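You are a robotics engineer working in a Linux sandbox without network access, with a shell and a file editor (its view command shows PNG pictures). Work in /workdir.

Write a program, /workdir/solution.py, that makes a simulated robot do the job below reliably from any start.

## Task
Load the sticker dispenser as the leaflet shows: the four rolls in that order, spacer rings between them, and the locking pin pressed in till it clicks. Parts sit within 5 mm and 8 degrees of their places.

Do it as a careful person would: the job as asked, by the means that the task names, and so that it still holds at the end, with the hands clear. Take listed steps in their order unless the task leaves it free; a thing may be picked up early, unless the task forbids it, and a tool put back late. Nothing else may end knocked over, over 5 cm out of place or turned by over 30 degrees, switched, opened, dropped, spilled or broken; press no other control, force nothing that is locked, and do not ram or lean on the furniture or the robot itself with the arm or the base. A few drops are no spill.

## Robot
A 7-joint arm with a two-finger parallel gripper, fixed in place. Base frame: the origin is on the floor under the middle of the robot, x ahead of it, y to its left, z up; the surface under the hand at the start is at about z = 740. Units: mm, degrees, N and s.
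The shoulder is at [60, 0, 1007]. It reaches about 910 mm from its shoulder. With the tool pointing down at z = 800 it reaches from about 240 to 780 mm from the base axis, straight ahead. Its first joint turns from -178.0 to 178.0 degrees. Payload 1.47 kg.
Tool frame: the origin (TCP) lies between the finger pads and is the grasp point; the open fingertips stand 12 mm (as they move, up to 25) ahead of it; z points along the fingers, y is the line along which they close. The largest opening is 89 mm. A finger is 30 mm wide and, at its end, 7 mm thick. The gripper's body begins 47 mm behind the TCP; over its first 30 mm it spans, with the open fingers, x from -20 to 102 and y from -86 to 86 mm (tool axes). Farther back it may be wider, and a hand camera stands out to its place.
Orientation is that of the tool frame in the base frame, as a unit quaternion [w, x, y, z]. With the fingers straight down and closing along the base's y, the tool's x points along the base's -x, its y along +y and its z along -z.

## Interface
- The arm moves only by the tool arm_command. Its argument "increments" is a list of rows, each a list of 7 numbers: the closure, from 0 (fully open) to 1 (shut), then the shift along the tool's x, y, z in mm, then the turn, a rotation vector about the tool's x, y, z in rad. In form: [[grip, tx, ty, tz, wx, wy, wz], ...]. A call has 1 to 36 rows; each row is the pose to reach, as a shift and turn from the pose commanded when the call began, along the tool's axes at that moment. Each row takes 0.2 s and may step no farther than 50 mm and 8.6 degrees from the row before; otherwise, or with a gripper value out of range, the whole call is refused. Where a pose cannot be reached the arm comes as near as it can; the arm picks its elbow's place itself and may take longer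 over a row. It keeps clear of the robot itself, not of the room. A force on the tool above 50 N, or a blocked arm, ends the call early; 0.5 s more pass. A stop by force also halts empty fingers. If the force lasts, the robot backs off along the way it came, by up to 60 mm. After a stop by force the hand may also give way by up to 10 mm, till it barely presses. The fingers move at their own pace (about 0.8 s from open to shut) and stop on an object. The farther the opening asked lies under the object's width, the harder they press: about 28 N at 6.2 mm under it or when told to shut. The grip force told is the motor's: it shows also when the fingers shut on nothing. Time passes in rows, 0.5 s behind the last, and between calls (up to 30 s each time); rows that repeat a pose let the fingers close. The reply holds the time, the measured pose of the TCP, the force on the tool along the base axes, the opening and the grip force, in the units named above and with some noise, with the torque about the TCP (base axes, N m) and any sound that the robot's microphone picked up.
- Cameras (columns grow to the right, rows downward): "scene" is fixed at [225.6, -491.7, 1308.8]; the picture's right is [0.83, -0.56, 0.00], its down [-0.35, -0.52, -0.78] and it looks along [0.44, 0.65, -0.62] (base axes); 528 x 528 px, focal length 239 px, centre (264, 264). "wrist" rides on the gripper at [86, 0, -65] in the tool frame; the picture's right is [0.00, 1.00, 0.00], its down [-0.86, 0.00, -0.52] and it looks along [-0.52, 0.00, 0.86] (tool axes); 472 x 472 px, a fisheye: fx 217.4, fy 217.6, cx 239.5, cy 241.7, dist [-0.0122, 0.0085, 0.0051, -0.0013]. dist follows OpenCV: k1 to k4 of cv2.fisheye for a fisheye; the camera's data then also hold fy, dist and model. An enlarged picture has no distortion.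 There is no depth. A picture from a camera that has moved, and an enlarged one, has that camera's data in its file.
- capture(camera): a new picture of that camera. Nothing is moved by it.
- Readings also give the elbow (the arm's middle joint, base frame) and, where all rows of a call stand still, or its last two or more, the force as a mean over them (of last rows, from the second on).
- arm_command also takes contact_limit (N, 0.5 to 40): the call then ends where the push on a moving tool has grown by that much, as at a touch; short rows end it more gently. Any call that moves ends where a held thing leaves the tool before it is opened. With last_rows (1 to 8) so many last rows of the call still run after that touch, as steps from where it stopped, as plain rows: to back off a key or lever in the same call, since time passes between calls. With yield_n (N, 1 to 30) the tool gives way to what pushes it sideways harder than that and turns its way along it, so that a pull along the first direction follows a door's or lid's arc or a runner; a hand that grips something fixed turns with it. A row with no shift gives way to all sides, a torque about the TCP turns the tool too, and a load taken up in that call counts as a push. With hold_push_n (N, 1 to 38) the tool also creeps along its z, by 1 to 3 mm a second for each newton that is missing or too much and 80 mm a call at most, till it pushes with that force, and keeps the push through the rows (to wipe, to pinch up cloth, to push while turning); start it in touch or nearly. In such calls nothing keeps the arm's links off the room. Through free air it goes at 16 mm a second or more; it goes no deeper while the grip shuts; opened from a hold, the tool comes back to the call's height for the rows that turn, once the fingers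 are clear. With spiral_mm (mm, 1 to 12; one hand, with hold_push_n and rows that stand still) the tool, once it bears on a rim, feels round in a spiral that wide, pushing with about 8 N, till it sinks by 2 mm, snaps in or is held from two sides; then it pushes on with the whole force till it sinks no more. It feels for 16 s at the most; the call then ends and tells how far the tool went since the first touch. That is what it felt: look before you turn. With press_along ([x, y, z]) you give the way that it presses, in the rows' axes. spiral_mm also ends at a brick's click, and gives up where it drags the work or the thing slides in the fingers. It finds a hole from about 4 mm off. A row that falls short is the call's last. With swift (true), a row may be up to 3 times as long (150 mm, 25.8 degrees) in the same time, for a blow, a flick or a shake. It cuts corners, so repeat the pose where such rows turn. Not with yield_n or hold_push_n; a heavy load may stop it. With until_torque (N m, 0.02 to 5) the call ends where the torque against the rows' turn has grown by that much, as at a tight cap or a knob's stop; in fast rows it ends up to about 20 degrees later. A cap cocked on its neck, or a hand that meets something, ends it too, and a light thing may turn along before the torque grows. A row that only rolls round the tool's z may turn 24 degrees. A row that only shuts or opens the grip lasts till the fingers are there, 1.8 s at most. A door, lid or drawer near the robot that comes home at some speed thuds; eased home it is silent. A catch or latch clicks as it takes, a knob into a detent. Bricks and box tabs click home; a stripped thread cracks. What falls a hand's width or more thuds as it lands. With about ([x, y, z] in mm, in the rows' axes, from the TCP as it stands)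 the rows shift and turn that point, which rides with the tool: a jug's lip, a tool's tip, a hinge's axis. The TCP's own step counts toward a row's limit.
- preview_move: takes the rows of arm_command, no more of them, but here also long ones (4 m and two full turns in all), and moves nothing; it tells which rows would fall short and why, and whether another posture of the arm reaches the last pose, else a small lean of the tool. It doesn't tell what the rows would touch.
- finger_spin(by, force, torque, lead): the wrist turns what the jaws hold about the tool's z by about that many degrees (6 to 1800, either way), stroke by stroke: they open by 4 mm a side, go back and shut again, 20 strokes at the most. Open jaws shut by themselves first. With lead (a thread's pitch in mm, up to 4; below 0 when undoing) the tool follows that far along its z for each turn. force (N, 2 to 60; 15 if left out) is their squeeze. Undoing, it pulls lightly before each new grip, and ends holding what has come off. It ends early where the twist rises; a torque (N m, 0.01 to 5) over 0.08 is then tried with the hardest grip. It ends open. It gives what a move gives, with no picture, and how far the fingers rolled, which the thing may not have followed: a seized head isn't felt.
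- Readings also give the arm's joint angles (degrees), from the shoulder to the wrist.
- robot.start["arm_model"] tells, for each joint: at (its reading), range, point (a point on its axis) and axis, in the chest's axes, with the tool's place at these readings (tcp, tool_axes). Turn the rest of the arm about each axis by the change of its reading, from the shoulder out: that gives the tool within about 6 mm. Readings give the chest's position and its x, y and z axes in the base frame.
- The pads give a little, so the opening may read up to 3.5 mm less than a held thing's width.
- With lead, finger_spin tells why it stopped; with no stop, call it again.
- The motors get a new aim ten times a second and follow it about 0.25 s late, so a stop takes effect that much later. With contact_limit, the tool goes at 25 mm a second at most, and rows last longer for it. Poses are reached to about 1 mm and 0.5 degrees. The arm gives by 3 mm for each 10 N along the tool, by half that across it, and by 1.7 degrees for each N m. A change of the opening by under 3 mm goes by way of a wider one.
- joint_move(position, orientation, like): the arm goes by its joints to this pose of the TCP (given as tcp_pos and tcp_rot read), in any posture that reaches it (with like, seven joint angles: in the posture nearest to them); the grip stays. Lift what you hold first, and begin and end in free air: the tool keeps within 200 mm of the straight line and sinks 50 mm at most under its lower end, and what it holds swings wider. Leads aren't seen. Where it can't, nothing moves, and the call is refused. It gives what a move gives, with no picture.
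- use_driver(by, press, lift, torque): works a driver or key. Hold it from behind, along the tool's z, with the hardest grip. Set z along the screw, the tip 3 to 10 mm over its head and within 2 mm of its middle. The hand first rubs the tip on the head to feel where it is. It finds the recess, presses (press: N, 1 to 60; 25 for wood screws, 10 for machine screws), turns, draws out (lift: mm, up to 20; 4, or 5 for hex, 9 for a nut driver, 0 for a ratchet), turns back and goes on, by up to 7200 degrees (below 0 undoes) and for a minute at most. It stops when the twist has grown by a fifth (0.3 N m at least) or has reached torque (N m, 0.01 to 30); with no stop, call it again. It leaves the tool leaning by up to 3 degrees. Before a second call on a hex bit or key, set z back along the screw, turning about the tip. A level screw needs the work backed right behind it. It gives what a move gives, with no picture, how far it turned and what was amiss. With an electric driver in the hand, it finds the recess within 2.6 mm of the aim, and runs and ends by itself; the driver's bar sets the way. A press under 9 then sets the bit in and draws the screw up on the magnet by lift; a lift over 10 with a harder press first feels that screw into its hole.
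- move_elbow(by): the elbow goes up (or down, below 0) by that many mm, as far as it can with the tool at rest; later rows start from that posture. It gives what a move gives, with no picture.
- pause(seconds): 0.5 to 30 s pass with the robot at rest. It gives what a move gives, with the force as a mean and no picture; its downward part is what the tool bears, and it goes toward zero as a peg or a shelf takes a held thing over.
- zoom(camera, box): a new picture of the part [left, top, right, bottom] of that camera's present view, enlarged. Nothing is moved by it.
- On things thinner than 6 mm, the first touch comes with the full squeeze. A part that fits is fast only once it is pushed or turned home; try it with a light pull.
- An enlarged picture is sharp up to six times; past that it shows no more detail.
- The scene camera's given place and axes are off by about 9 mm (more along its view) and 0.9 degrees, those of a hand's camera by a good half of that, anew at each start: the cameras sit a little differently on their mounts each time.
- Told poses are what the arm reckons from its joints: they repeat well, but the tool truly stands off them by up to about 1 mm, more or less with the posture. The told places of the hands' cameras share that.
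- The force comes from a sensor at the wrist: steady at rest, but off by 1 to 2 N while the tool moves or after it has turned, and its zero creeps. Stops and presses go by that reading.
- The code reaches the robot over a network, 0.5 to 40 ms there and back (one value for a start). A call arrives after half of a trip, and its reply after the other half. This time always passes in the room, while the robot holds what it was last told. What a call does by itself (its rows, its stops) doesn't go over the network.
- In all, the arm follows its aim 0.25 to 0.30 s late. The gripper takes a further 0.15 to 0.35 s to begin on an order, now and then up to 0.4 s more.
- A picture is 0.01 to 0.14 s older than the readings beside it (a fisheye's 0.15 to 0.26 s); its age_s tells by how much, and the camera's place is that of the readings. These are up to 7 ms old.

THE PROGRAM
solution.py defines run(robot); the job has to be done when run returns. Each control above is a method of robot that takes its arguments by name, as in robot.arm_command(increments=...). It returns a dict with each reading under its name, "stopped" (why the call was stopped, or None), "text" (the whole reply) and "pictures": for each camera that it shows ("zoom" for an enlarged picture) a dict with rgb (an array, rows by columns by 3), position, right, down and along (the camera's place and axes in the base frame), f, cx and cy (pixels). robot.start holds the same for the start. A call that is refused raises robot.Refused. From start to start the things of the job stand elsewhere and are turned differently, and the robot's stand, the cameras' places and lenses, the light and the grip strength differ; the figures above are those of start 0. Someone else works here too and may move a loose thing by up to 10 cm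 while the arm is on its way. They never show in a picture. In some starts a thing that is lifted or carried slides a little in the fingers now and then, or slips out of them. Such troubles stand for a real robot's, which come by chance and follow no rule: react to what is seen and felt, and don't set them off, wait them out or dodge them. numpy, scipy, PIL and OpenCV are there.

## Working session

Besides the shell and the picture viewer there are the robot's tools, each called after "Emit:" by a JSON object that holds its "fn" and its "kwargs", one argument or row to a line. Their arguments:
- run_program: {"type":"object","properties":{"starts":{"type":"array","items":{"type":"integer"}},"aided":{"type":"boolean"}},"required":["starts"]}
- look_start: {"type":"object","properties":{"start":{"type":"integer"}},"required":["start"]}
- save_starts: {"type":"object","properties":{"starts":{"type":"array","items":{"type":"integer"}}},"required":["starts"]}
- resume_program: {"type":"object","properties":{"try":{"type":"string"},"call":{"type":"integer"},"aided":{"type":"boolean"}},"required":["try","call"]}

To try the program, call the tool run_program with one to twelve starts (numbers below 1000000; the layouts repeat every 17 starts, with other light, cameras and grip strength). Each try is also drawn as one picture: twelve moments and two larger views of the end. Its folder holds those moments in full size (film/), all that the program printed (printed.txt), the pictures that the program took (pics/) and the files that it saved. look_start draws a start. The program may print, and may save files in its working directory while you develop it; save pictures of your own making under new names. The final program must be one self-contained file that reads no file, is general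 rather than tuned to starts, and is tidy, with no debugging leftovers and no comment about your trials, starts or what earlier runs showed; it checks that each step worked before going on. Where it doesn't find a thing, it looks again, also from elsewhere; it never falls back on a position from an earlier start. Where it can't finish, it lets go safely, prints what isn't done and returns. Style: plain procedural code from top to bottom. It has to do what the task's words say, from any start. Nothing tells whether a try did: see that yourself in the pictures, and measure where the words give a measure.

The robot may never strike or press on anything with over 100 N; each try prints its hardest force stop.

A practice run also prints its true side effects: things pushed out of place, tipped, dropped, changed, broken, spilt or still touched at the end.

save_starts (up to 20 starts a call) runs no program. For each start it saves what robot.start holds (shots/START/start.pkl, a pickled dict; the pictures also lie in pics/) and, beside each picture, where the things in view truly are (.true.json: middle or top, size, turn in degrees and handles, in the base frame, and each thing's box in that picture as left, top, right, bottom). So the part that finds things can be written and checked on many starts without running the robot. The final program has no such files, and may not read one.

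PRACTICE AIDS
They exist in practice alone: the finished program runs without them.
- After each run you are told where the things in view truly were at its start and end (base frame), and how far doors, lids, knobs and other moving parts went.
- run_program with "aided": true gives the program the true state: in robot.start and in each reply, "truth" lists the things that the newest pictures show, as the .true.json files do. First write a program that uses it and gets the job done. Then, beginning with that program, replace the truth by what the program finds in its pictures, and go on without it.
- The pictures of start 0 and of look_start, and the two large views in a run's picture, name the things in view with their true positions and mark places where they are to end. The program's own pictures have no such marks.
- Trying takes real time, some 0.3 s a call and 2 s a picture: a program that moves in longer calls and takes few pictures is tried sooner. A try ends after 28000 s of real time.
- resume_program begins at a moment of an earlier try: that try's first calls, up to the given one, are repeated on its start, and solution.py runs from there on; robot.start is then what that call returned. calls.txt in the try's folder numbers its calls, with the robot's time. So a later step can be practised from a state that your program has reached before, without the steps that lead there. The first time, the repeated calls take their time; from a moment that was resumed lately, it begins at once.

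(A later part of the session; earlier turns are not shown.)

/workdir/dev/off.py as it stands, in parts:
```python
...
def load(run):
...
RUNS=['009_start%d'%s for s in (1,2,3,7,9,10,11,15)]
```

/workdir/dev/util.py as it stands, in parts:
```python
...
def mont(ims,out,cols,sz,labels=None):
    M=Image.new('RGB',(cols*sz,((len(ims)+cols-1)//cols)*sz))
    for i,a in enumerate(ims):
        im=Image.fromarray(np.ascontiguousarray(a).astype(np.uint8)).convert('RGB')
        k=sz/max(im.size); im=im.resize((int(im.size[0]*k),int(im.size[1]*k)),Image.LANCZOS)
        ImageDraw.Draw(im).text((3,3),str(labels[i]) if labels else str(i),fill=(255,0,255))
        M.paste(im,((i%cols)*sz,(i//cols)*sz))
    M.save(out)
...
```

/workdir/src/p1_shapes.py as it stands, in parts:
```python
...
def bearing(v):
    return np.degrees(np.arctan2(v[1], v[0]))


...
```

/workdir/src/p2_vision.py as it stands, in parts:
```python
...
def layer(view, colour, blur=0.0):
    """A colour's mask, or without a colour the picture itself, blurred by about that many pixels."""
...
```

```bash
cd /workdir; cat src/p1_shapes.py
```

```text
"""Load the sticker dispenser: rolls and spacer rings in the leaflet's order, then the locking pin.

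Everything is found with the wrist camera, by fitting the known shapes to its pictures.
Lengths are in mm, angles in degrees, poses are 4 x 4 matrices in the base frame.
"""
from itertools import permutations, product

import cv2
import numpy as np
from scipy.spatial import ConvexHull
from scipy.spatial.transform import Rotation

X, Y, Z = np.eye(3)
ROLLS = ("red", "green", "blue", "yellow")

# The dispenser: origin under the middle of its plate, x along the rod to its tip.
ROD_HEIGHT, ROD_RADIUS = 75.0, 12.0
ROD_ROOT, ROD_HOLE, ROD_TIP = -102.0, 41.0, 57.0
# The pin: origin in the middle of its head, x along it to its tip.
HEAD_HALF, HEAD_RADIUS, PIN_COLLAR, PIN_TIP = 10.0, 9.0, 26.0, 53.0
# The leaflet: origin in the middle of its lower edge, x to the reader's right, y away from the reader.
SHEET_UP = np.array([0.0, np.sin(np.radians(25)), np.cos(np.radians(25))])

arm = {}    # the robot, its last readings and the pose last commanded
world = {}  # what has been found out so far


class Trouble(Exception):
    """A step cannot be finished."""


# ---------------------------------------------------------------- poses

def unit(v):
    return v / np.linalg.norm(v, axis=-1, keepdims=True)


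def heading(angle):
    return np.array([np.cos(np.radians(angle)), np.sin(np.radians(angle)), 0.0])


def bearing(v):
    return np.degrees(np.arctan2(v[1], v[0]))


def wrap(angle):
    return (angle + 180) % 360 - 180


def turn(degrees):
    """The rotation for a rotation vector given in degrees."""
    return Rotation.from_rotvec(degrees, degrees=True).as_matrix()


def turn_of(rotation):
    return Rotation.from_matrix(rotation).as_rotvec(degrees=True)


def angle_between(a, b):
    return np.degrees(np.arccos(np.clip(unit(a) @ unit(b), -1, 1)))


def turn_onto(a, b):
    """The shortest rotation that takes direction a to direction b."""
    axis = np.cross(a, b)
    return turn(axis / (np.linalg.norm(axis) + 1e-12) * angle_between(a, b))


def frame(rotation=np.eye(3), place=(0, 0, 0)):
    pose = np.eye(4)
    pose[:3, :3], pose[:3, 3] = rotation, place
    return pose


def along(axis, place):
    """A pose whose x runs along the axis and whose y is level."""
    return frame(turn(Z * bearing(axis)) @ turn(Y * (angle_between(axis, Z) - 90)), place)


def shifted(pose, by):
    return frame(pose[:3, :3], pose[:3, 3] + by)


def apply(pose, points):
    return np.asarray(points, float) @ pose[:3, :3].T + pose[:3, 3]


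def inverse(pose):
    return frame(pose[:3, :3].T, -pose[:3, 3] @ pose[:3, :3])


def distance(a, b):
    return np.linalg.norm(a[:3, 3] - b[:3, 3])


# ---------------------------------------------------------------- shapes, made of convex solids

def box(xs, ys, zs):
    return np.array(list(product(xs, ys, zs)), float)


def lathe(profile, height=0.0, sides=40):
    """The corners of a body turned about x, from pairs of x and radius."""
    angles = np.arange(sides) * 2 * np.pi / sides
    return np.array([[x, r * np.cos(a), height + r * np.sin(a)] for x, r in profile for a in angles])


def curve(points, normals):
    """A closed line on a surface, as edge samples: point, direction and the normals on its two sides."""
    directions = unit(np.roll(points, -1, 0) - np.roll(points, 1, 0))
    normals = np.broadcast_to(normals, points.shape)
    return np.stack([points, directions, normals, normals], 1)


def make_shape(solids, curves=(), spacing=4.0):
    """Faces and edge samples of a thing, from pairs of corner points and colour."""
    faces, edges, colours = [], [], []
    for corners, colour in solids:
        hull = ConvexHull(corners)
        faces.append(np.unique(hull.equations.round(5), axis=0))
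        for i, k in product(range(len(hull.simplices)), range(3)):
            j = hull.neighbors[i, k]
            first, second = hull.equations[i, :3], hull.equations[j, :3]
            if j > i and first @ second < 0.99999:
                a, b = corners[np.delete(hull.simplices[i], k)]
                count = max(1, round(np.linalg.norm(b - a) / spacing))
                edges += [[a + (b - a) * (s + 0.5) / count, unit(b - a), first, second] for s in range(count)]
                colours += [colour] * count
    for samples in curves:
        edges += list(samples)
        colours += [""] * len(samples)
    return {"faces": faces, "edges": np.array(edges), "colours": np.array(colours)}


def disc_shape(radius, half, bore, colour):
    bores = [curve(lathe([(side * half, bore)], sides=28), side * X) for side in (-1, 1)]
    shape = make_shape([(lathe([(-half, radius), (half, radius)], sides=48), colour)], bores, 3.0)
    return shape | {"radius": radius, "half": half}


def dispenser_shape():
    corner = [(14 + 20 * np.cos(a), 89 + 20 * np.sin(a)) for a in np.radians(np.arange(10, 91, 20))]
    upright = np.array([[x, side * y, z] for x in (ROD_ROOT - 10, ROD_ROOT) for side in (-1, 1)
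                        for y, z in corner + [(45, 12)]])
    rod = lathe([(ROD_ROOT, ROD_RADIUS), (ROD_TIP - 5, ROD_RADIUS), (ROD_TIP, 8)], ROD_HEIGHT, 32)
    rim = np.array([3.3 * heading(a) for a in range(0, 360, 15)])
    rim[:, 2] = np.sqrt(ROD_RADIUS ** 2 - rim[:, 1] ** 2)
    hole = curve(rim + [ROD_HOLE, 0, ROD_HEIGHT], unit(rim * [0, 1, 1]))
    return make_shape([(box((-119.6, 119.6), (-54.6, 54.6), (0, 11.6)), "grey"), (upright, "grey"), (rod, "")], [hole])


def leaflet_shape():
    def patch(left, right, low, high, front):
        return np.array([x * X + v * SHEET_UP + y * Y for x, v, y in box((left, right), (low, high), (front, 0.5))])
    return make_shape([(patch(-210, 210, 0, 292, 0), "white"), (patch(56, 196, 14.5, 80, -0.1), "dark")], spacing=10)


def cradle_shape():
    parts = [box((-145, 145), (-40, 40), (0, 8)), box((112, 142), (-15, 15), (8, 38)),
             box((-145, 104), (13, 26), (8, 13)), box((-145, 104), (-26, -13), (8, 13))]
    return make_shape([(part, "wood") for part in parts])


def pin_shape():
    head = lathe([(-HEAD_HALF, 7.5), (1.5 - HEAD_HALF, HEAD_RADIUS), (HEAD_HALF, HEAD_RADIUS)], sides=24)
    collar = lathe([(HEAD_HALF, 5), (PIN_COLLAR, 5)], sides=20)
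    shaft = lathe([(PIN_COLLAR, 3), (PIN_TIP - 3, 3), (PIN_TIP, 1.5)], sides=16)
    return make_shape([(head, "black"), (collar, ""), (shaft, "")], spacing=1.5)


def tip_reach(opening):
    """How far the fingertips stand ahead of the TCP: they swing on links."""
    return np.sqrt(55 ** 2 - (opening / 2 - 8.9) ** 2) - 30


def hand_corners(opening):
    """The hand's solids in the tool frame: the fingers first, the camera last."""
    tip, inner = tip_reach(opening), opening / 2
    knuckle = min(inner + 52, 86)
    finger = [np.vstack([box((-15, 15), (inner, inner + 7), (tip - 41, tip - 3)),
                         box((-12, 12), (inner, inner + 7), (tip,))]),
              box((-11, 11), (inner + 7, inner + 14), (tip - 45, tip - 10)),
              np.array([[x, y, z] for x in (-13, 13) for y, z in [(inner + 3, tip - 41), (inner + 19, tip - 40),
                        (knuckle, tip - 66), (knuckle, tip - 80), (12, -50)]])]
    body = np.vstack([box((-25, 25), (-53, 53), (-47,)), box((-40, 40), (-57, 57), (-150, -250))])
    return (finger + [part * [1, -1, 1] for part in finger]
            + [body, box((-55, -28), (-16, 16), (-120, -76)), box((62, 104), (-22, 22), (-95, -47))])


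def placed(faces, pose):
    """The solids' faces, moved to a pose."""
    return [planes @ inverse(pose) for planes in faces]


SHAPES = {colour: disc_shape(27.0, 12.5, 13.2, colour) for colour in ROLLS} | {
    "ring": disc_shape(29.0, 6.0, 13.8, "white"), "dispenser": dispenser_shape(), "leaflet": leaflet_shape(),
    "cradle": cradle_shape(), "pin": pin_shape()}
```

```bash
cd /workdir; cat src/p2_vision.py; cat dev/off.py; cat dev/lib0.py; cat dev/util.py
```

```text
# ---------------------------------------------------------------- pictures

def camera_pose(picture):
    axes = np.column_stack([picture["right"], picture["down"], picture["along"]])
    return frame(Rotation.from_matrix(axes).as_matrix(), picture["position"])


def make_view(picture, opening):
    """A wrist picture with its lens, the tool's pose, and the hand as something that hides things."""
    tool = camera_pose(picture) @ inverse(world["told mount"])
    hand = [ConvexHull(corners).equations for corners in hand_corners(opening)[:-2]]
    lens = {key: picture[key] for key in ("f", "fy", "cx", "cy", "dist") if key in picture}
    image = cv2.GaussianBlur(picture["rgb"].astype(np.float32), (0, 0), 0.9)
    return lens | {"tool": tool, "hand": placed(hand, tool), "image": image, "layers": {}}


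def camera_of(view):
    return view["tool"] @ world["mount"]


def project(view, points, camera=None):
    local = apply(inverse(camera_of(view) if camera is None else camera), points)
    if view.get("dist") is None:
        flat = local[..., :2] / np.maximum(local[..., 2:], 1e-3)
    else:
        off_axis = np.linalg.norm(local[..., :2], axis=-1, keepdims=True) + 1e-9
        angle = np.arctan2(off_axis, local[..., 2:])
        bent = angle * (1 + sum(k * angle ** (2 * i + 2) for i, k in enumerate(view["dist"])))
        flat = local[..., :2] / off_axis * np.where(angle < 1.5, bent, 9)
    return flat * [view["f"], view.get("fy", view["f"])] + [view["cx"] - 0.5, view["cy"] - 0.5]


def in_picture(view, pixels):
    inside = ((pixels > 2) & (pixels < np.array(view["image"].shape[1::-1]) - 3)).all(-1)
    if view.get("dist") is not None:
        inside &= np.linalg.norm(pixels - [view["cx"], view["cy"]], axis=-1) < 1.06 * view["f"]
    return inside


def pixels_per_mm(view, point):
    return view["f"] / np.linalg.norm(point - camera_of(view)[:3, 3])


def sample(image, pixels):
    grid = np.clip(pixels, -5, 5000).astype(np.float32).reshape(-1, pixels.shape[-2], 2)
    values = cv2.remap(image, grid, None, cv2.INTER_LINEAR, borderMode=cv2.BORDER_REPLICATE)
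    return values.reshape(pixels.shape[:-1] + image.shape[2:])


def tints(colours):
    """Redness, blueness and brightness as logarithms, measured from the table's colour."""
    red, green, blue = np.moveaxis(np.log((colours + 8) / (world["table colour"] + 8)), -1, 0)
    return red - green, blue - green, (red + green + blue) / 3


def learn_table_colour(image):
    """The table's colour stands for the light and the camera's colour cast."""
    colours = image.reshape(-1, 3) + 1
    redness, yellowness = np.log(colours[:, 0] / colours[:, 1]), np.log(colours[:, 1] / colours[:, 2])
    tan = (yellowness > 0.2) & (yellowness < 0.85) & (redness > -0.12) & (redness < 0.3) & (colours[:, 1] > 60)
    world["table colour"] = np.median(colours[tan], 0)


def colour_mask(image, colour):
    """How surely each pixel has the colour, from 0 to 1."""
    red, blue, light = tints(image)
    neutral = np.minimum.reduce([blue - 0.17, 0.85 - blue, red + 0.42, 0.04 - red])
    margins = {
        "red": [red - 0.45],
        "green": [-0.42 - red, 0.45 - blue],
        "blue": [blue - 0.72, -0.3 - red],
        "yellow": [-0.3 - blue, 0.3 - red],
        "wood": [red - 0.08, 0.45 - red, blue + 0.25, 0.3 - blue],
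        "table": [0.09 - abs(red), 0.14 - abs(blue), light + 0.6],
        "white": [neutral, light + 0.25],
        "grey": [neutral, light + 1.1],
        "dark": [neutral, -0.3 - light],
        "black": [blue - 0.1, 0.85 - blue, red + 0.42, 0.15 - red, -0.3 - light],
    }[colour]
    return np.clip(np.minimum.reduce(margins) / 0.1 + 0.5, 0, 1).astype(np.float32)


def layer(view, colour, blur=0.0):
    """A colour's mask, or without a colour the picture itself, blurred by about that many pixels."""
    key = colour, round(2 * np.log2(blur + 0.5))
    if key not in view["layers"]:
        plain = colour_mask(view["image"], colour) if colour else view["image"]
        view["layers"][key] = cv2.GaussianBlur(plain, (0, 0), 2 ** (key[1] / 2))
    return view["layers"][key]


def hidden(points, eye, solids, skin=0.4):
    """Which points lie behind one of the solids, seen from the eye."""
    behind = np.zeros(len(points), bool)
    for planes in solids:
        height = points @ planes[:, :3].T + planes[:, 3] + skin
        rise = (eye - points) @ planes[:, :3].T + 1e-9
        crossing = -height / rise
        behind |= np.where(rise < 0, crossing, 0).max(1, initial=0) < np.where(rise > 0, crossing, 1).min(1, initial=1)
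    return behind


def outline(shape, pose, view, others, most=500):
    """The shape's edges that the view should show.

    Gives their points, the directions across them (outward at a silhouette), the colours inside the
    silhouettes, and the share of the edges that is in plain view.
    """
    eye = camera_of(view)[:3, 3]
    own_eye = apply(inverse(pose), eye)
    points, directions, first, second = np.moveaxis(shape["edges"], 1, 0)
    sight = unit(own_eye - points)
    a, b, bend = (first * sight).sum(1), (second * sight).sum(1), (first * second).sum(1)
    silhouette = a * b < 0
    chosen = np.flatnonzero(silhouette | ((np.minimum(a, b) > 0.25) & ((bend < 0.85) | (bend > 0.99999))))
    chosen = chosen[np.unique(np.linspace(0, len(chosen) - 1, most).astype(int))]
    chosen = chosen[~hidden(points[chosen], own_eye, shape["faces"])]
    across = unit(np.cross(directions[chosen], sight[chosen]) + 1e-9)
    across *= np.where((across * (first + second)[chosen]).sum(1) < 0, -1, 1)[:, None]
    points = apply(pose, points[chosen])
    seen = in_picture(view, project(view, points)) & ~hidden(points, eye, view["hand"] + list(others), -0.7)
    colours = np.where(silhouette[chosen], shape["colours"][chosen], "")
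    return points[seen], across[seen] @ pose[:3, :3].T, colours[seen], seen.sum() / max(len(seen), 1)


def rate(shape, pose, shifts, views, blur, others):
    """For each shift of the pose: how well do colour borders and edges follow the shape's outline?"""
    scores = np.zeros(len(shifts))
    for view in views:
        points, across, colours, share = outline(shape, pose, view, others, 120)
        if len(points) < 8:
            continue
        pixels = 0.6 * blur * pixels_per_mm(view, pose[:3, 3])
        inner, outer = (project(view, points + side * blur * across + shifts[:, None]) for side in (-1, 1))
        image = layer(view, "", pixels)
        fits = 0.4 * np.minimum(np.linalg.norm(sample(image, inner) - sample(image, outer), axis=-1) / 40, 1)
        for colour in set(colours) - {""}:
            mask, these = layer(view, colour, pixels), colours == colour
            fits[:, these] += sample(mask, inner[:, these]) - sample(mask, outer[:, these])
        scores += (fits * in_picture(view, outer)).mean(1) * min(1, share / 0.6)
    return scores / len(views)


def sweep(shape, poses, spans, step, views, others=(), keep=3):
    """Try each pose on a grid of shifts along the span vectors; give the best few."""
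    ticks = [np.linspace(-1, 1, 2 * int(np.ceil(np.linalg.norm(span) / step)) + 1) for span in spans]
    shifts = np.array(list(product(*ticks))) @ np.array(spans, float)
    rated = []
    for pose in poses:
        scores = rate(shape, pose, shifts, views, step, others)
        rated.append((scores.max(), shifted(pose, shifts[scores.argmax()])))
    return sorted(rated, key=lambda entry: -entry[0])[:keep]


def find_edges(view, points, across, reach):
    """The picture's edge next to each point, within a reach in mm: pixel, normal, strength, offset."""
    pixels = project(view, points)
    normals = unit(project(view, points + 0.1 * across) - pixels)
    width = max(2.0, reach * pixels_per_mm(view, points.mean(0)))
    steps = np.arange(-np.ceil(width) - 1.5, np.ceil(width) + 2, 0.5)
    lines = pixels[:, None] + steps[:, None] * normals[:, None]
    profile = sum(sample(view["image"], lines + k * normals[:, None, ::-1] * [1, -1]) for k in (-2, 0, 2)) / 3
    slope = np.linalg.norm(profile[:, 4:] - profile[:, :-4], axis=2) / 2
    before, middle, after, steps = slope[:, :-2], slope[:, 1:-1], slope[:, 2:], steps[3:-3]
    merit = np.where((middle >= before) & (middle > after), np.sqrt(middle) * np.exp(-(steps / width) ** 2), 0)
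    best = np.arange(len(points)), merit.argmax(1)
    vertex = (before[best] - after[best]) / (2 * (before[best] - 2 * middle[best] + after[best]) - 1e-6)
    offsets = steps[best[1]] + 0.5 * np.clip(vertex, -0.5, 0.5)
    strength = np.clip((middle[best] - 1) / 4, 0, 1) * (merit[best] > 0)
    return pixels + offsets[:, None] * normals, normals, strength, offsets


def support(shape, pose, views, others=()):
    """The share of the shape's expected edges that the pictures do show, from 0 to 1."""
    shares = []
    for view in views:
        points, across, _, share = outline(shape, pose, view, others)
        if len(points) >= 8:
            _, _, strength, offsets = find_edges(view, points, across, 1.0)
            tolerance = max(1.0, 0.6 * pixels_per_mm(view, points.mean(0)))
            shares.append(np.mean(strength * (abs(offsets) < tolerance)) * min(1, share / 0.3))
    return sum(shares) / len(views)


def refine(shape, pose, views, reaches, leeway, others=(), calibrate=False):
    """Pull the shape onto the pictures' edges, looking for them ever nearer.

    leeway is how unsure the pose is: shifts along and turns about the base axes.
    With calibrate, the camera's place on the hand is fitted along with it.
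    """
    leeway = np.array(list(leeway) + ([6, 6, 6, 0.8, 0.8, 0.8] if calibrate else [0] * 6), float)
    free, change, mount = np.flatnonzero(leeway), np.zeros(12), world["mount"]

    def poses(values):
        return (frame(turn(values[3:6]) @ pose[:3, :3], pose[:3, 3] + values[:3]),
                mount @ frame(turn(values[9:]), values[6:9]))

    def errors(values, matches):
        thing, camera = poses(values)
        return np.concatenate([((project(view, apply(thing, own), view["tool"] @ camera) - goal) * normals).sum(1)
                               for view, own, goal, normals in matches])

    for reach in reaches:
        thing, matches, weights, widths = poses(change)[0], [], [], []
        for view in views:
            points, across, _, _ = outline(shape, thing, view, others)
            if len(points) >= 8:
                goal, normals, strength, _ = find_edges(view, points, across, reach)
                scale = pixels_per_mm(view, points.mean(0))
                matches.append((view, apply(inverse(thing), points), goal, normals))
                weights += list(strength / max(1.5, 0.5 * scale) ** 2)
                widths += [0.4 * max(2.0, reach * scale)] * len(points)
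        if not matches:
            break
        now = errors(change, matches)
        slopes = np.column_stack([(errors(change + 0.01 * np.eye(12)[k], matches) - now) / 0.01 for k in free])
        step = np.zeros(len(free))
        for _ in range(5):
            trust = np.array(weights) / (1 + ((now + slopes @ step) / widths) ** 2) ** 2
            step = -np.linalg.solve(slopes.T @ (slopes * trust[:, None]) + np.diag(leeway[free] ** -2),
                                    slopes.T @ (trust * now) + change[free] / leeway[free] ** 2)
        change[free] += step
        world["mount"] = poses(change)[1]
    return poses(change)[0]


def best_fit(shape, guesses, views, reaches, leeway, others=()):
    """Refine each guess; give the best support and its pose."""
    fits = [refine(shape, guess, views, reaches, leeway, others) for guess in guesses]
    return max(((support(shape, fit, views, others), fit) for fit in fits), key=lambda entry: entry[0])


# offline helpers: load the sources and logs
import sys,pickle,time,numpy as np
sys.path.insert(0,'/workdir/dev')
from util import mont,pic
import os
for f in sorted(os.listdir('/workdir/src')):
    if f.startswith('p') and f.endswith('.py'): exec(compile(open('/workdir/src/'+f).read(),f,'exec'))
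np.set_printoptions(precision=2,suppress=True,linewidth=170)
def tool_of(r):
    q=r['tcp_rot']; return frame(Rotation.from_quat([*q[1:],q[0]]).as_matrix(),r['tcp_pos'])
def load(run):
    L=pickle.load(open(f'/workdir/runs/{run}/log.pkl','rb')); s=L[0][1]; world.clear()
    world['told mount']=world['mount']=inverse(tool_of(s))@camera_pose(s['pictures']['wrist']); world['table']=740.
    V={}
    for t,r in L[1:]:
        if t=='scene' or 'last' not in r: continue
        v=make_view(pic(r),r['last']['grip_width']); v['truth']=r.get('truth'); v['rgb']=pic(r)['rgb']; V.setdefault(t,[]).append(v)
    learn_table_colour((V.get('survey') or list(V.values())[0])[0]['image'])
    return V
def true_pose(t):
    c=np.array(t['centre']); n=t['name']; R=turn(Z*t['yaw'])
    if 'dispenser' in n or 'cradle' in n: return frame(R,[c[0],c[1],740])
    if 'leaflet' in n: return frame(R,[c[0],c[1],740]-R[:,1]*92)
    if 'pin' in n:
        ax=-(R@turn(X*t['tilt']))[:,2]; return along(ax,c-21.5*ax)
    return frame(turn(Z*(t['yaw']+90)),c)
def kind(t):
    n=t['name']; return {'sticker dispenser':'dispenser','spacer ring':'ring','locking pin':'pin','roll cradle':'cradle','spacer cradle':None}.get(n,n.split()[0])
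def things(v,k): return [true_pose(t) for t in v['truth'] if kind(t)==k]
def draw(v,*items,k=2):
    im=cv2.resize(v['rgb'],None,fx=k,fy=k,interpolation=cv2.INTER_CUBIC)
    for it in items:
        P=outline(SHAPES[it[0]],it[1],v,it[2] if len(it)>2 else ())[0]
        for q in project(v,P): cv2.circle(im,tuple(int(round(x)) for x in ((q+.5)*k-.5)*4),7,(255,0,255),-1,cv2.LINE_AA,2)
    return im
RUNS=['009_start%d'%s for s in (1,2,3,7,9,10,11,15)]
import pickle
import numpy as np
from scipy.spatial.transform import Rotation as Rot
S={}
LOG=[]
def note(r):
    if "tcp_pos" not in r:
        r["pose"]=(S["p"],S["R"]); r["last"]={k:v for k,v in S["r"].items() if k!="pictures"}; return r
    S['r']=r; S['p']=np.array(r['tcp_pos'],float); q=r['tcp_rot']
    S['R']=Rot.from_quat([q[1],q[2],q[3],q[0]]).as_matrix()
    return r
def down(yaw,tilt=0):
    x=np.array([np.cos(np.radians(yaw)),np.sin(np.radians(yaw)),0]); z=np.array([0,0,-1.]); y=np.cross(z,x)
    return np.column_stack([x,y,z])@Rot.from_euler('y',tilt,degrees=True).as_matrix()
def move(robot,p,R,grip=None,step=40,**kw):
    if grip is not None: S['g']=grip
    d=S['R'].T@(np.array(p)-S['p']); w=Rot.from_matrix(S['R'].T@R).as_rotvec()
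    n=int(max(1,np.ceil(np.linalg.norm(d)/step),np.ceil(np.degrees(np.linalg.norm(w))/8)))
    rows=[[S['g'],*(d*k/n),*(w*k/n)] for k in range(1,n+1)]
    if 'contact_limit' not in kw: rows.append(rows[-1])
    r=note(robot.arm_command(increments=[list(map(float,x)) for x in rows],**kw))
    print('move',np.round(p,1),'->',r['tcp_pos'],'rot err %.2f'%np.degrees(Rot.from_matrix(S['R'].T@R).magnitude()),r['stopped'],r['wrist_force'],r['grip_width'],r['grip_force'],r['joint angles'])
    return r
def jmove(robot,p,R,like=None):
    q=Rot.from_matrix(R).as_quat()
    if like is None:
        a=np.degrees(np.arctan2(p[1],p[0]-60)); yaw=np.degrees(np.arctan2(R[1,0],R[0,0]))
        like=[a,10,0,90,0,80,(a-yaw+180)%360-180]
    r=note(robot.joint_move(position=list(map(float,p)),orientation=[float(q[3]),*map(float,q[:3])],like=list(map(float,like))))
    print('jmove',np.round(p,1),'->',r['tcp_pos'],'rot err %.2f'%np.degrees(Rot.from_matrix(S['R'].T@R).magnitude()),r['stopped'],r['joint angles'],r['time'])
    return r
def fish(c,X):
    d=np.array(X,float)-c['position']; x,y,z=d@c['right'],d@c['down'],d@c['along']
    r=np.hypot(x,y); t=np.arctan2(r,z); k=c['dist']; td=t*(1+k[0]*t**2+k[1]*t**4+k[2]*t**6+k[3]*t**8)
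    return c['cx']+c['f']*td*x/r, c['cy']+c['fy']*td*y/r
def wcam():
    c=dict(S['c0'])
    for k in('right','down','along'): c[k]=S['R']@S['R0'].T@c[k]
    c['position']=S['p']+S['R']@S['R0'].T@(c['position']-S['p0'])
    return c
def look(robot,X,rad,tag=''):
    c=wcam(); u,v=fish(c,X); h=max(40,c['f']*np.arctan(rad/np.linalg.norm(np.array(X)-c['position'])))
    h=min(h,235); u=np.clip(u,h,472-h); v=np.clip(v,h,472-h)
    r=note(robot.zoom(camera='wrist',box=[int(u-h),int(v-h),int(u+h),int(v+h)]))
    LOG.append((tag,r)); return r
def cap(robot,cam='wrist',tag=''):
    r=note(robot.capture(camera=cam)); LOG.append((tag,r)); return r
def begin(robot):
    note(robot.start); S['g']=0; S['c0']=robot.start['pictures']['wrist']; S['R0']=S['R']; S['p0']=S['p']
    LOG.append(('start',robot.start))
def save(): pickle.dump(LOG,open('log.pkl','wb'))
def truth(robot,name): return [t for t in robot.start['truth'] if name in t['name']]
def unit(yaw): return np.array([np.cos(np.radians(yaw)),np.sin(np.radians(yaw)),0])
import pickle, numpy as np
from PIL import Image, ImageDraw
def mont(ims,out,cols,sz,labels=None):
    M=Image.new('RGB',(cols*sz,((len(ims)+cols-1)//cols)*sz))
    for i,a in enumerate(ims):
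        im=Image.fromarray(np.ascontiguousarray(a).astype(np.uint8)).convert('RGB')
        k=sz/max(im.size); im=im.resize((int(im.size[0]*k),int(im.size[1]*k)),Image.LANCZOS)
        ImageDraw.Draw(im).text((3,3),str(labels[i]) if labels else str(i),fill=(255,0,255))
        M.paste(im,((i%cols)*sz,(i//cols)*sz))
    M.save(out)
def pic(r): return list(r['pictures'].values())[-1]
```

View /workdir/start0/pics/000_scene.png

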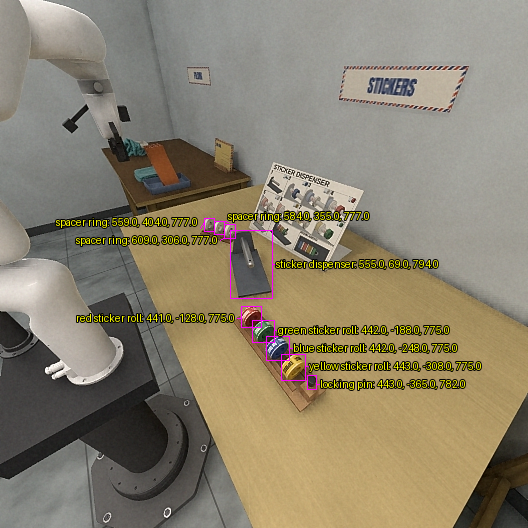

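```bash
cd /workdir; cat > /tmp/a.py <<'E'
exec(open('/workdir/dev/off.py').read())
ims=[]
for run in RUNS[:4]:
    V=load(run)
    print(run,{k:len(v) for k,v in V.items()})
    ims+= [v['rgb'] for v in V['survey']][:4]
    print([ (v['tool'][:3,3].round(0), round(bearing(v['tool'][:3,0]))) for v in V['survey']])
print(V['survey'][0]['truth'][0])
mont(ims,'/tmp/m.png',4,400)
E
python3 /tmp/a.py; cat solution.py; ls runs/009_start1
```

```text
009_start1 {'survey': 3, 'calf': 4, 'cal': 4, 'pref': 7, 'pre': 7, 'held': 7, 'threadf': 7, 'thread': 7, 'placed': 7}
[(array([ 567.,  187., 1079.]), 20), (array([ 567., -183., 1080.]), -20), (array([ 329., -467., 1080.]), -60)]
009_start2 {'survey': 3, 'calf': 4, 'cal': 4, 'pref': 7, 'pre': 7, 'held': 7, 'threadf': 7, 'thread': 7, 'placed': 7}
[(array([ 566.,  186., 1080.]), 20), (array([ 566., -184., 1081.]), -20), (array([ 330., -466., 1080.]), -60)]
009_start3 {'survey': 3, 'calf': 4, 'cal': 4, 'pref': 7, 'pre': 7, 'held': 7, 'threadf': 7, 'thread': 7, 'placed': 7}
[(array([ 568.,  184., 1080.]), 20), (array([ 568., -184., 1080.]), -20), (array([ 331., -468., 1080.]), -60)]
009_start7 {'survey': 3, 'calf': 4, 'cal': 4, 'pref': 1, 'pre': 1, 'held': 1, 'threadf': 1, 'thread': 1, 'placed': 1}
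[(array([ 567.,  183., 1079.]), 20), (array([ 565., -187., 1080.]), -20), (array([ 330., -467., 1080.]), -60)]
{'name': 'sticker dispenser', 'centre': [647.0, 130.0, 794.0], 'size': [240.0, 110.0, 109.0], 'yaw': -111.0, 'tilt': 0, 'foot_top_z': [740.0, 849.0]}
import pickle
import numpy as np
from scipy.spatial.transform import Rotation as Rot
S={}
LOG=[]
def note(r):
    if "tcp_pos" not in r:
        r["pose"]=(S["p"],S["R"]); r["last"]={k:v for k,v in S["r"].items() if k!="pictures"}; return r
    S['r']=r; S['p']=np.array(r['tcp_pos'],float); q=r['tcp_rot']
    S['R']=Rot.from_quat([q[1],q[2],q[3],q[0]]).as_matrix()
    return r
def down(yaw,tilt=0):
    x=np.array([np.cos(np.radians(yaw)),np.sin(np.radians(yaw)),0]); z=np.array([0,0,-1.]); y=np.cross(z,x)
    return np.column_stack([x,y,z])@Rot.from_euler('y',tilt,degrees=True).as_matrix()
def move(robot,p,R,grip=None,step=40,**kw):
    if grip is not None: S['g']=grip
    d=S['R'].T@(np.array(p)-S['p']); w=Rot.from_matrix(S['R'].T@R).as_rotvec()
    n=int(max(1,np.ceil(np.linalg.norm(d)/step),np.ceil(np.degrees(np.linalg.norm(w))/8)))
    rows=[[S['g'],*(d*k/n),*(w*k/n)] for k in range(1,n+1)]
    if 'contact_limit' not in kw: rows.append(rows[-1])
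    r=note(robot.arm_command(increments=[list(map(float,x)) for x in rows],**kw))
    print('move',np.round(p,1),'->',r['tcp_pos'],'rot err %.2f'%np.degrees(Rot.from_matrix(S['R'].T@R).magnitude()),r['stopped'],r['wrist_force'],r['grip_width'],r['grip_force'],r['joint angles'])
    return r
def jmove(robot,p,R,like=None):
    q=Rot.from_matrix(R).as_quat()
    if like is None:
        a=np.degrees(np.arctan2(p[1],p[0]-60)); yaw=np.degrees(np.arctan2(R[1,0],R[0,0]))
        like=[a,10,0,90,0,80,(a-yaw+180)%360-180]
    r=note(robot.joint_move(position=list(map(float,p)),orientation=[float(q[3]),*map(float,q[:3])],like=list(map(float,like))))
    print('jmove',np.round(p,1),'->',r['tcp_pos'],'rot err %.2f'%np.degrees(Rot.from_matrix(S['R'].T@R).magnitude()),r['stopped'],r['joint angles'],r['time'])
    return r
def fish(c,X):
    d=np.array(X,float)-c['position']; x,y,z=d@c['right'],d@c['down'],d@c['along']
    r=np.hypot(x,y); t=np.arctan2(r,z); k=c['dist']; td=t*(1+k[0]*t**2+k[1]*t**4+k[2]*t**6+k[3]*t**8)
    return c['cx']+c['f']*td*x/r, c['cy']+c['fy']*td*y/r
def wcam():
    c=dict(S['c0'])
    for k in('right','down','along'): c[k]=S['R']@S['R0'].T@c[k]
    c['position']=S['p']+S['R']@S['R0'].T@(c['position']-S['p0'])
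    return c
def look(robot,X,rad,tag=''):
    c=wcam(); u,v=fish(c,X); h=max(40,c['f']*np.arctan(rad/np.linalg.norm(np.array(X)-c['position'])))
    h=min(h,235); u=np.clip(u,h,472-h); v=np.clip(v,h,472-h)
    r=note(robot.zoom(camera='wrist',box=[int(u-h),int(v-h),int(u+h),int(v+h)]))
    LOG.append((tag,r)); return r
def cap(robot,cam='wrist',tag=''):
    r=note(robot.capture(camera=cam)); LOG.append((tag,r)); return r
def begin(robot):
    note(robot.start); S['g']=0; S['c0']=robot.start['pictures']['wrist']; S['R0']=S['R']; S['p0']=S['p']
    LOG.append(('start',robot.start))
def save(): pickle.dump(LOG,open('log.pkl','wb'))
def truth(robot,name): return [t for t in robot.start['truth'] if name in t['name']]
def unit(yaw): return np.array([np.cos(np.radians(yaw)),np.sin(np.radians(yaw)),0])
def proj(p, X):
    d=np.array(X,float)-p['position']
    x,y,z=d@p['right'],d@p['down'],d@p['along']
    return p['cx']+p['f']*x/z, p['cy']+p['f']*y/z
def sz(robot,X,h,tag):
    u,v=proj(robot.start['pictures']['scene'],X)
    r=note(robot.zoom(camera='scene',box=[int(u-h),int(v-h),int(u+h),int(v+h)])); LOG.append((tag,r))
def run(robot):
    begin(robot); up=np.array([0,0,1.])
    sc=robot.start['pictures']['scene']; a=np.degrees(np.arctan2(sc['along'][1],sc['along'][0]))
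    p=sc['position']+unit(a)*330; p[2]=1100
    jmove(robot,p,down(a-90,0))
    # tilt the hand so that its y axis points at the camera
    v=p+60*up-sc['position']; v/=np.linalg.norm(v); x=unit(a-90); z=np.cross(x,v); z*=-np.sign(z[2]); R=np.column_stack([x,np.cross(z,x),z])
    jmove(robot,p,R); sz(robot,p-R[:,2]*90,100,'side'); sz(robot,p-R[:,2]*25,44,'side')
    R2=R@Rot.from_euler('z',90,degrees=True).as_matrix()
    move(robot,p,R2); sz(robot,p-R[:,2]*25,55,'front')
    for g in (0.38,0.8):
        move(robot,p,R2,grip=g); robot.pause(seconds=1); sz(robot,p-R[:,2]*25,44,'front'); look(robot,p,45,'fing')
    move(robot,p,R2,grip=0)
    Lc=np.array([843,135,873.]); n=unit(-82+90)
    R=down(8,45); q=Lc-n*260+up*170
    jmove(robot,q,R); cap(robot,tag='leaf'); look(robot,Lc,240,'leaf'); look(robot,Lc+unit(-82)*130-n*80-up*90,75,'leaf'); look(robot,Lc-n*80-up*90,75,'leaf');look(robot,Lc+unit(-82)*150-n*40-up*10,60,'leaf')
    save()
calls.txt
film
film.png
log.pkl
mylog.txt
pics
printed.txt
solution.py
```

View /tmp/m.png

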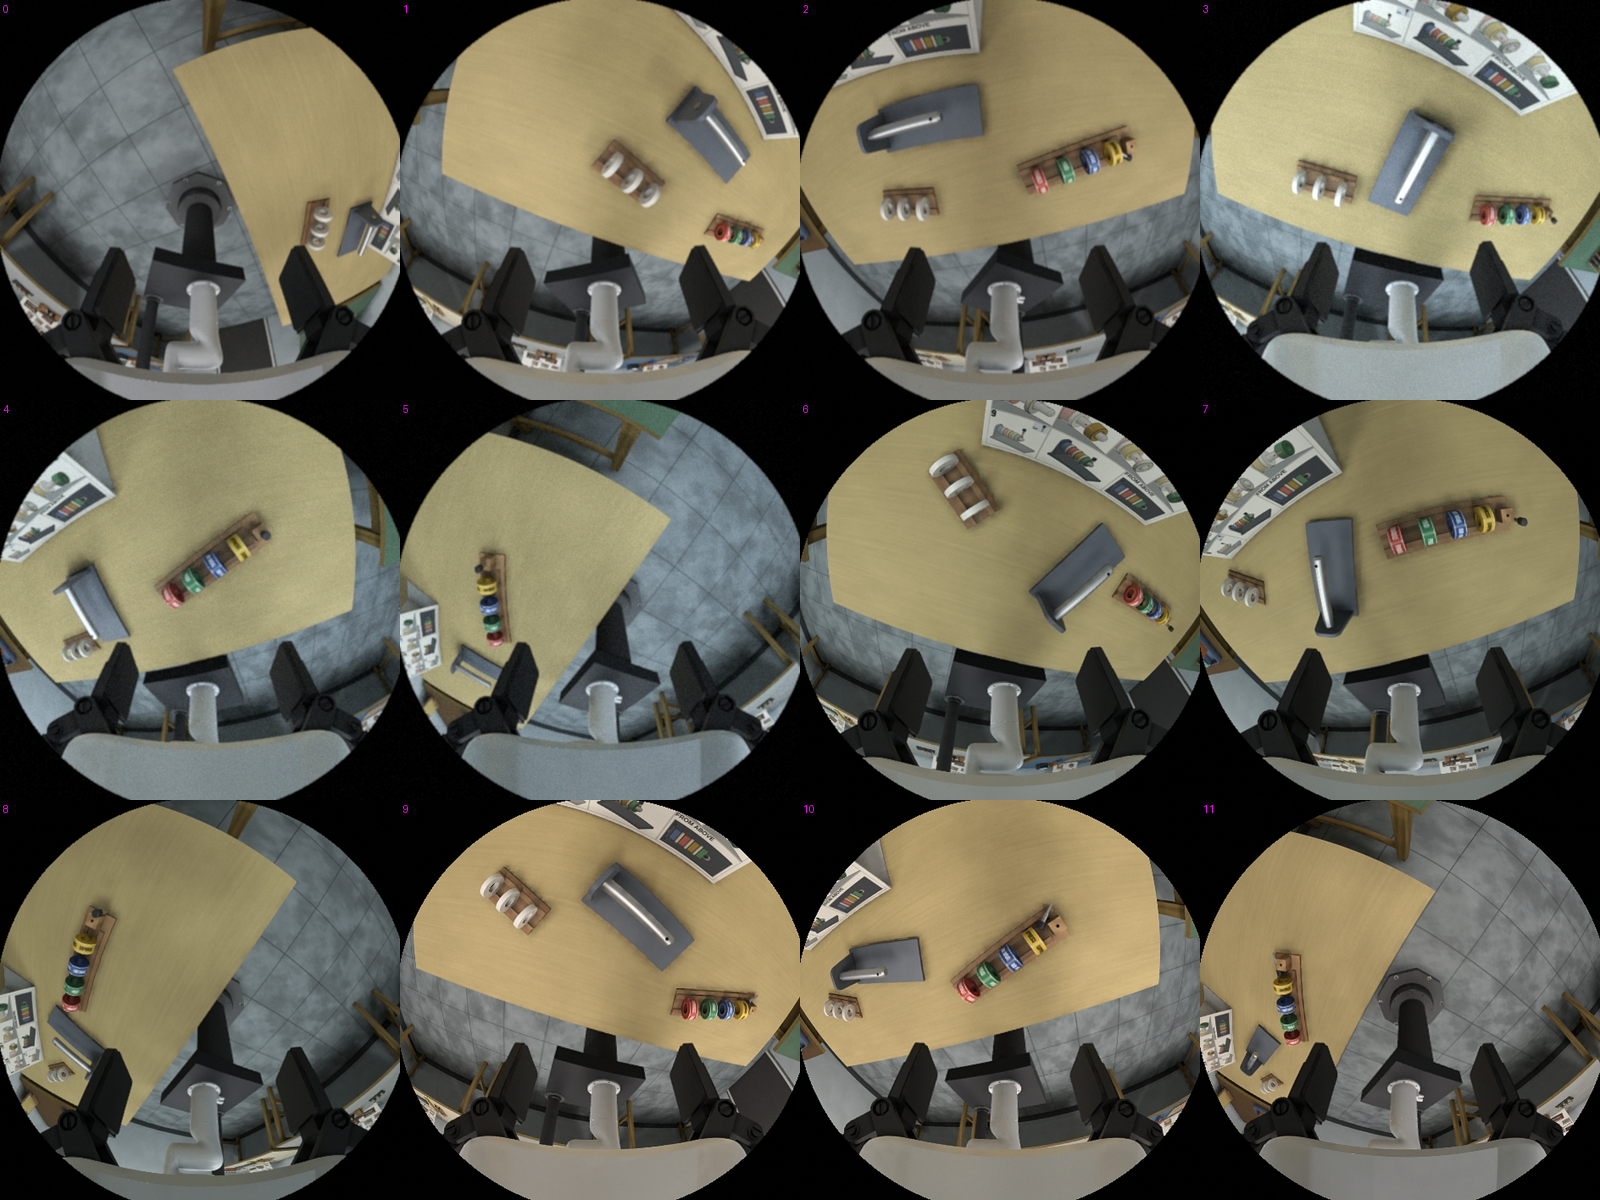

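```bash
cd /workdir; python3 - <<'E'
import re
s=open('src/p2_vision.py').read()
a=s.index('    neutral = np.minimum.reduce'); b=s.index('def layer(')
s=s[:a]+'''    margins = {
        "red": [red - 0.26],
        "green": [-0.27 - red, 0.25 - blue],
        "blue": [blue - 0.48, -0.15 - red],
        "yellow": [-0.16 - blue, 0.2 - red],
        "wood": [red - 0.06, 0.24 - red, blue + 0.12, 0.2 - blue],
        "table": [0.06 - abs(red), 0.1 - abs(blue), light + 0.7],
        "white": [blue - 0.13, 0.42 - blue, red + 0.2, 0.04 - red, (light + 0.3) / 3],
        "grey": [blue - 0.2, 0.52 - blue, red + 0.27, -0.02 - red],
        "dark": [blue - 0.1, red + 0.3, 0.05 - red, (-0.35 - light) / 3],
        "black": [blue - 0.03, 0.48 - blue, red + 0.3, 0.08 - red, (-0.5 - light) / 3],
    }[colour]
    return np.clip(np.minimum.reduce(margins) / 0.06 + 0.5, 0, 1).astype(np.float32)


'''+s[b:]
open('src/p2_vision.py','w').write(s)
E
cat > /tmp/a.py <<'E'
exec(open('/workdir/dev/off.py').read())
COL={'table':(60,60,0),'wood':(160,90,30),'grey':(110,110,130),'white':(255,255,255),'black':(160,0,160),'red':(255,0,0),'green':(0,255,0),'blue':(0,80,255),'yellow':(255,255,0)}
def cls(v):
    o=np.zeros(v['rgb'].shape)
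    for c,k in COL.items():
        m=layer(v,c)[...,None]; o=o*(1-m)+m*np.array(k)
    return o
ims=[]
for run in RUNS[:8:2]:
    V=load(run); print(world['table colour'])
    for v in (V['survey'][1],V['pre'][2 if len(V['pre'])>2 else 0]): ims+=[v['rgb'],cls(v)]
mont(ims,'/tmp/m.png',4,400)
E
python3 /tmp/a.py
```

```text
[164.27 148.41 106.19]
[152.35 142.31 101.35]
[188.66 166.52 113.4 ]
[160.48 153.17 115.5 ]
```

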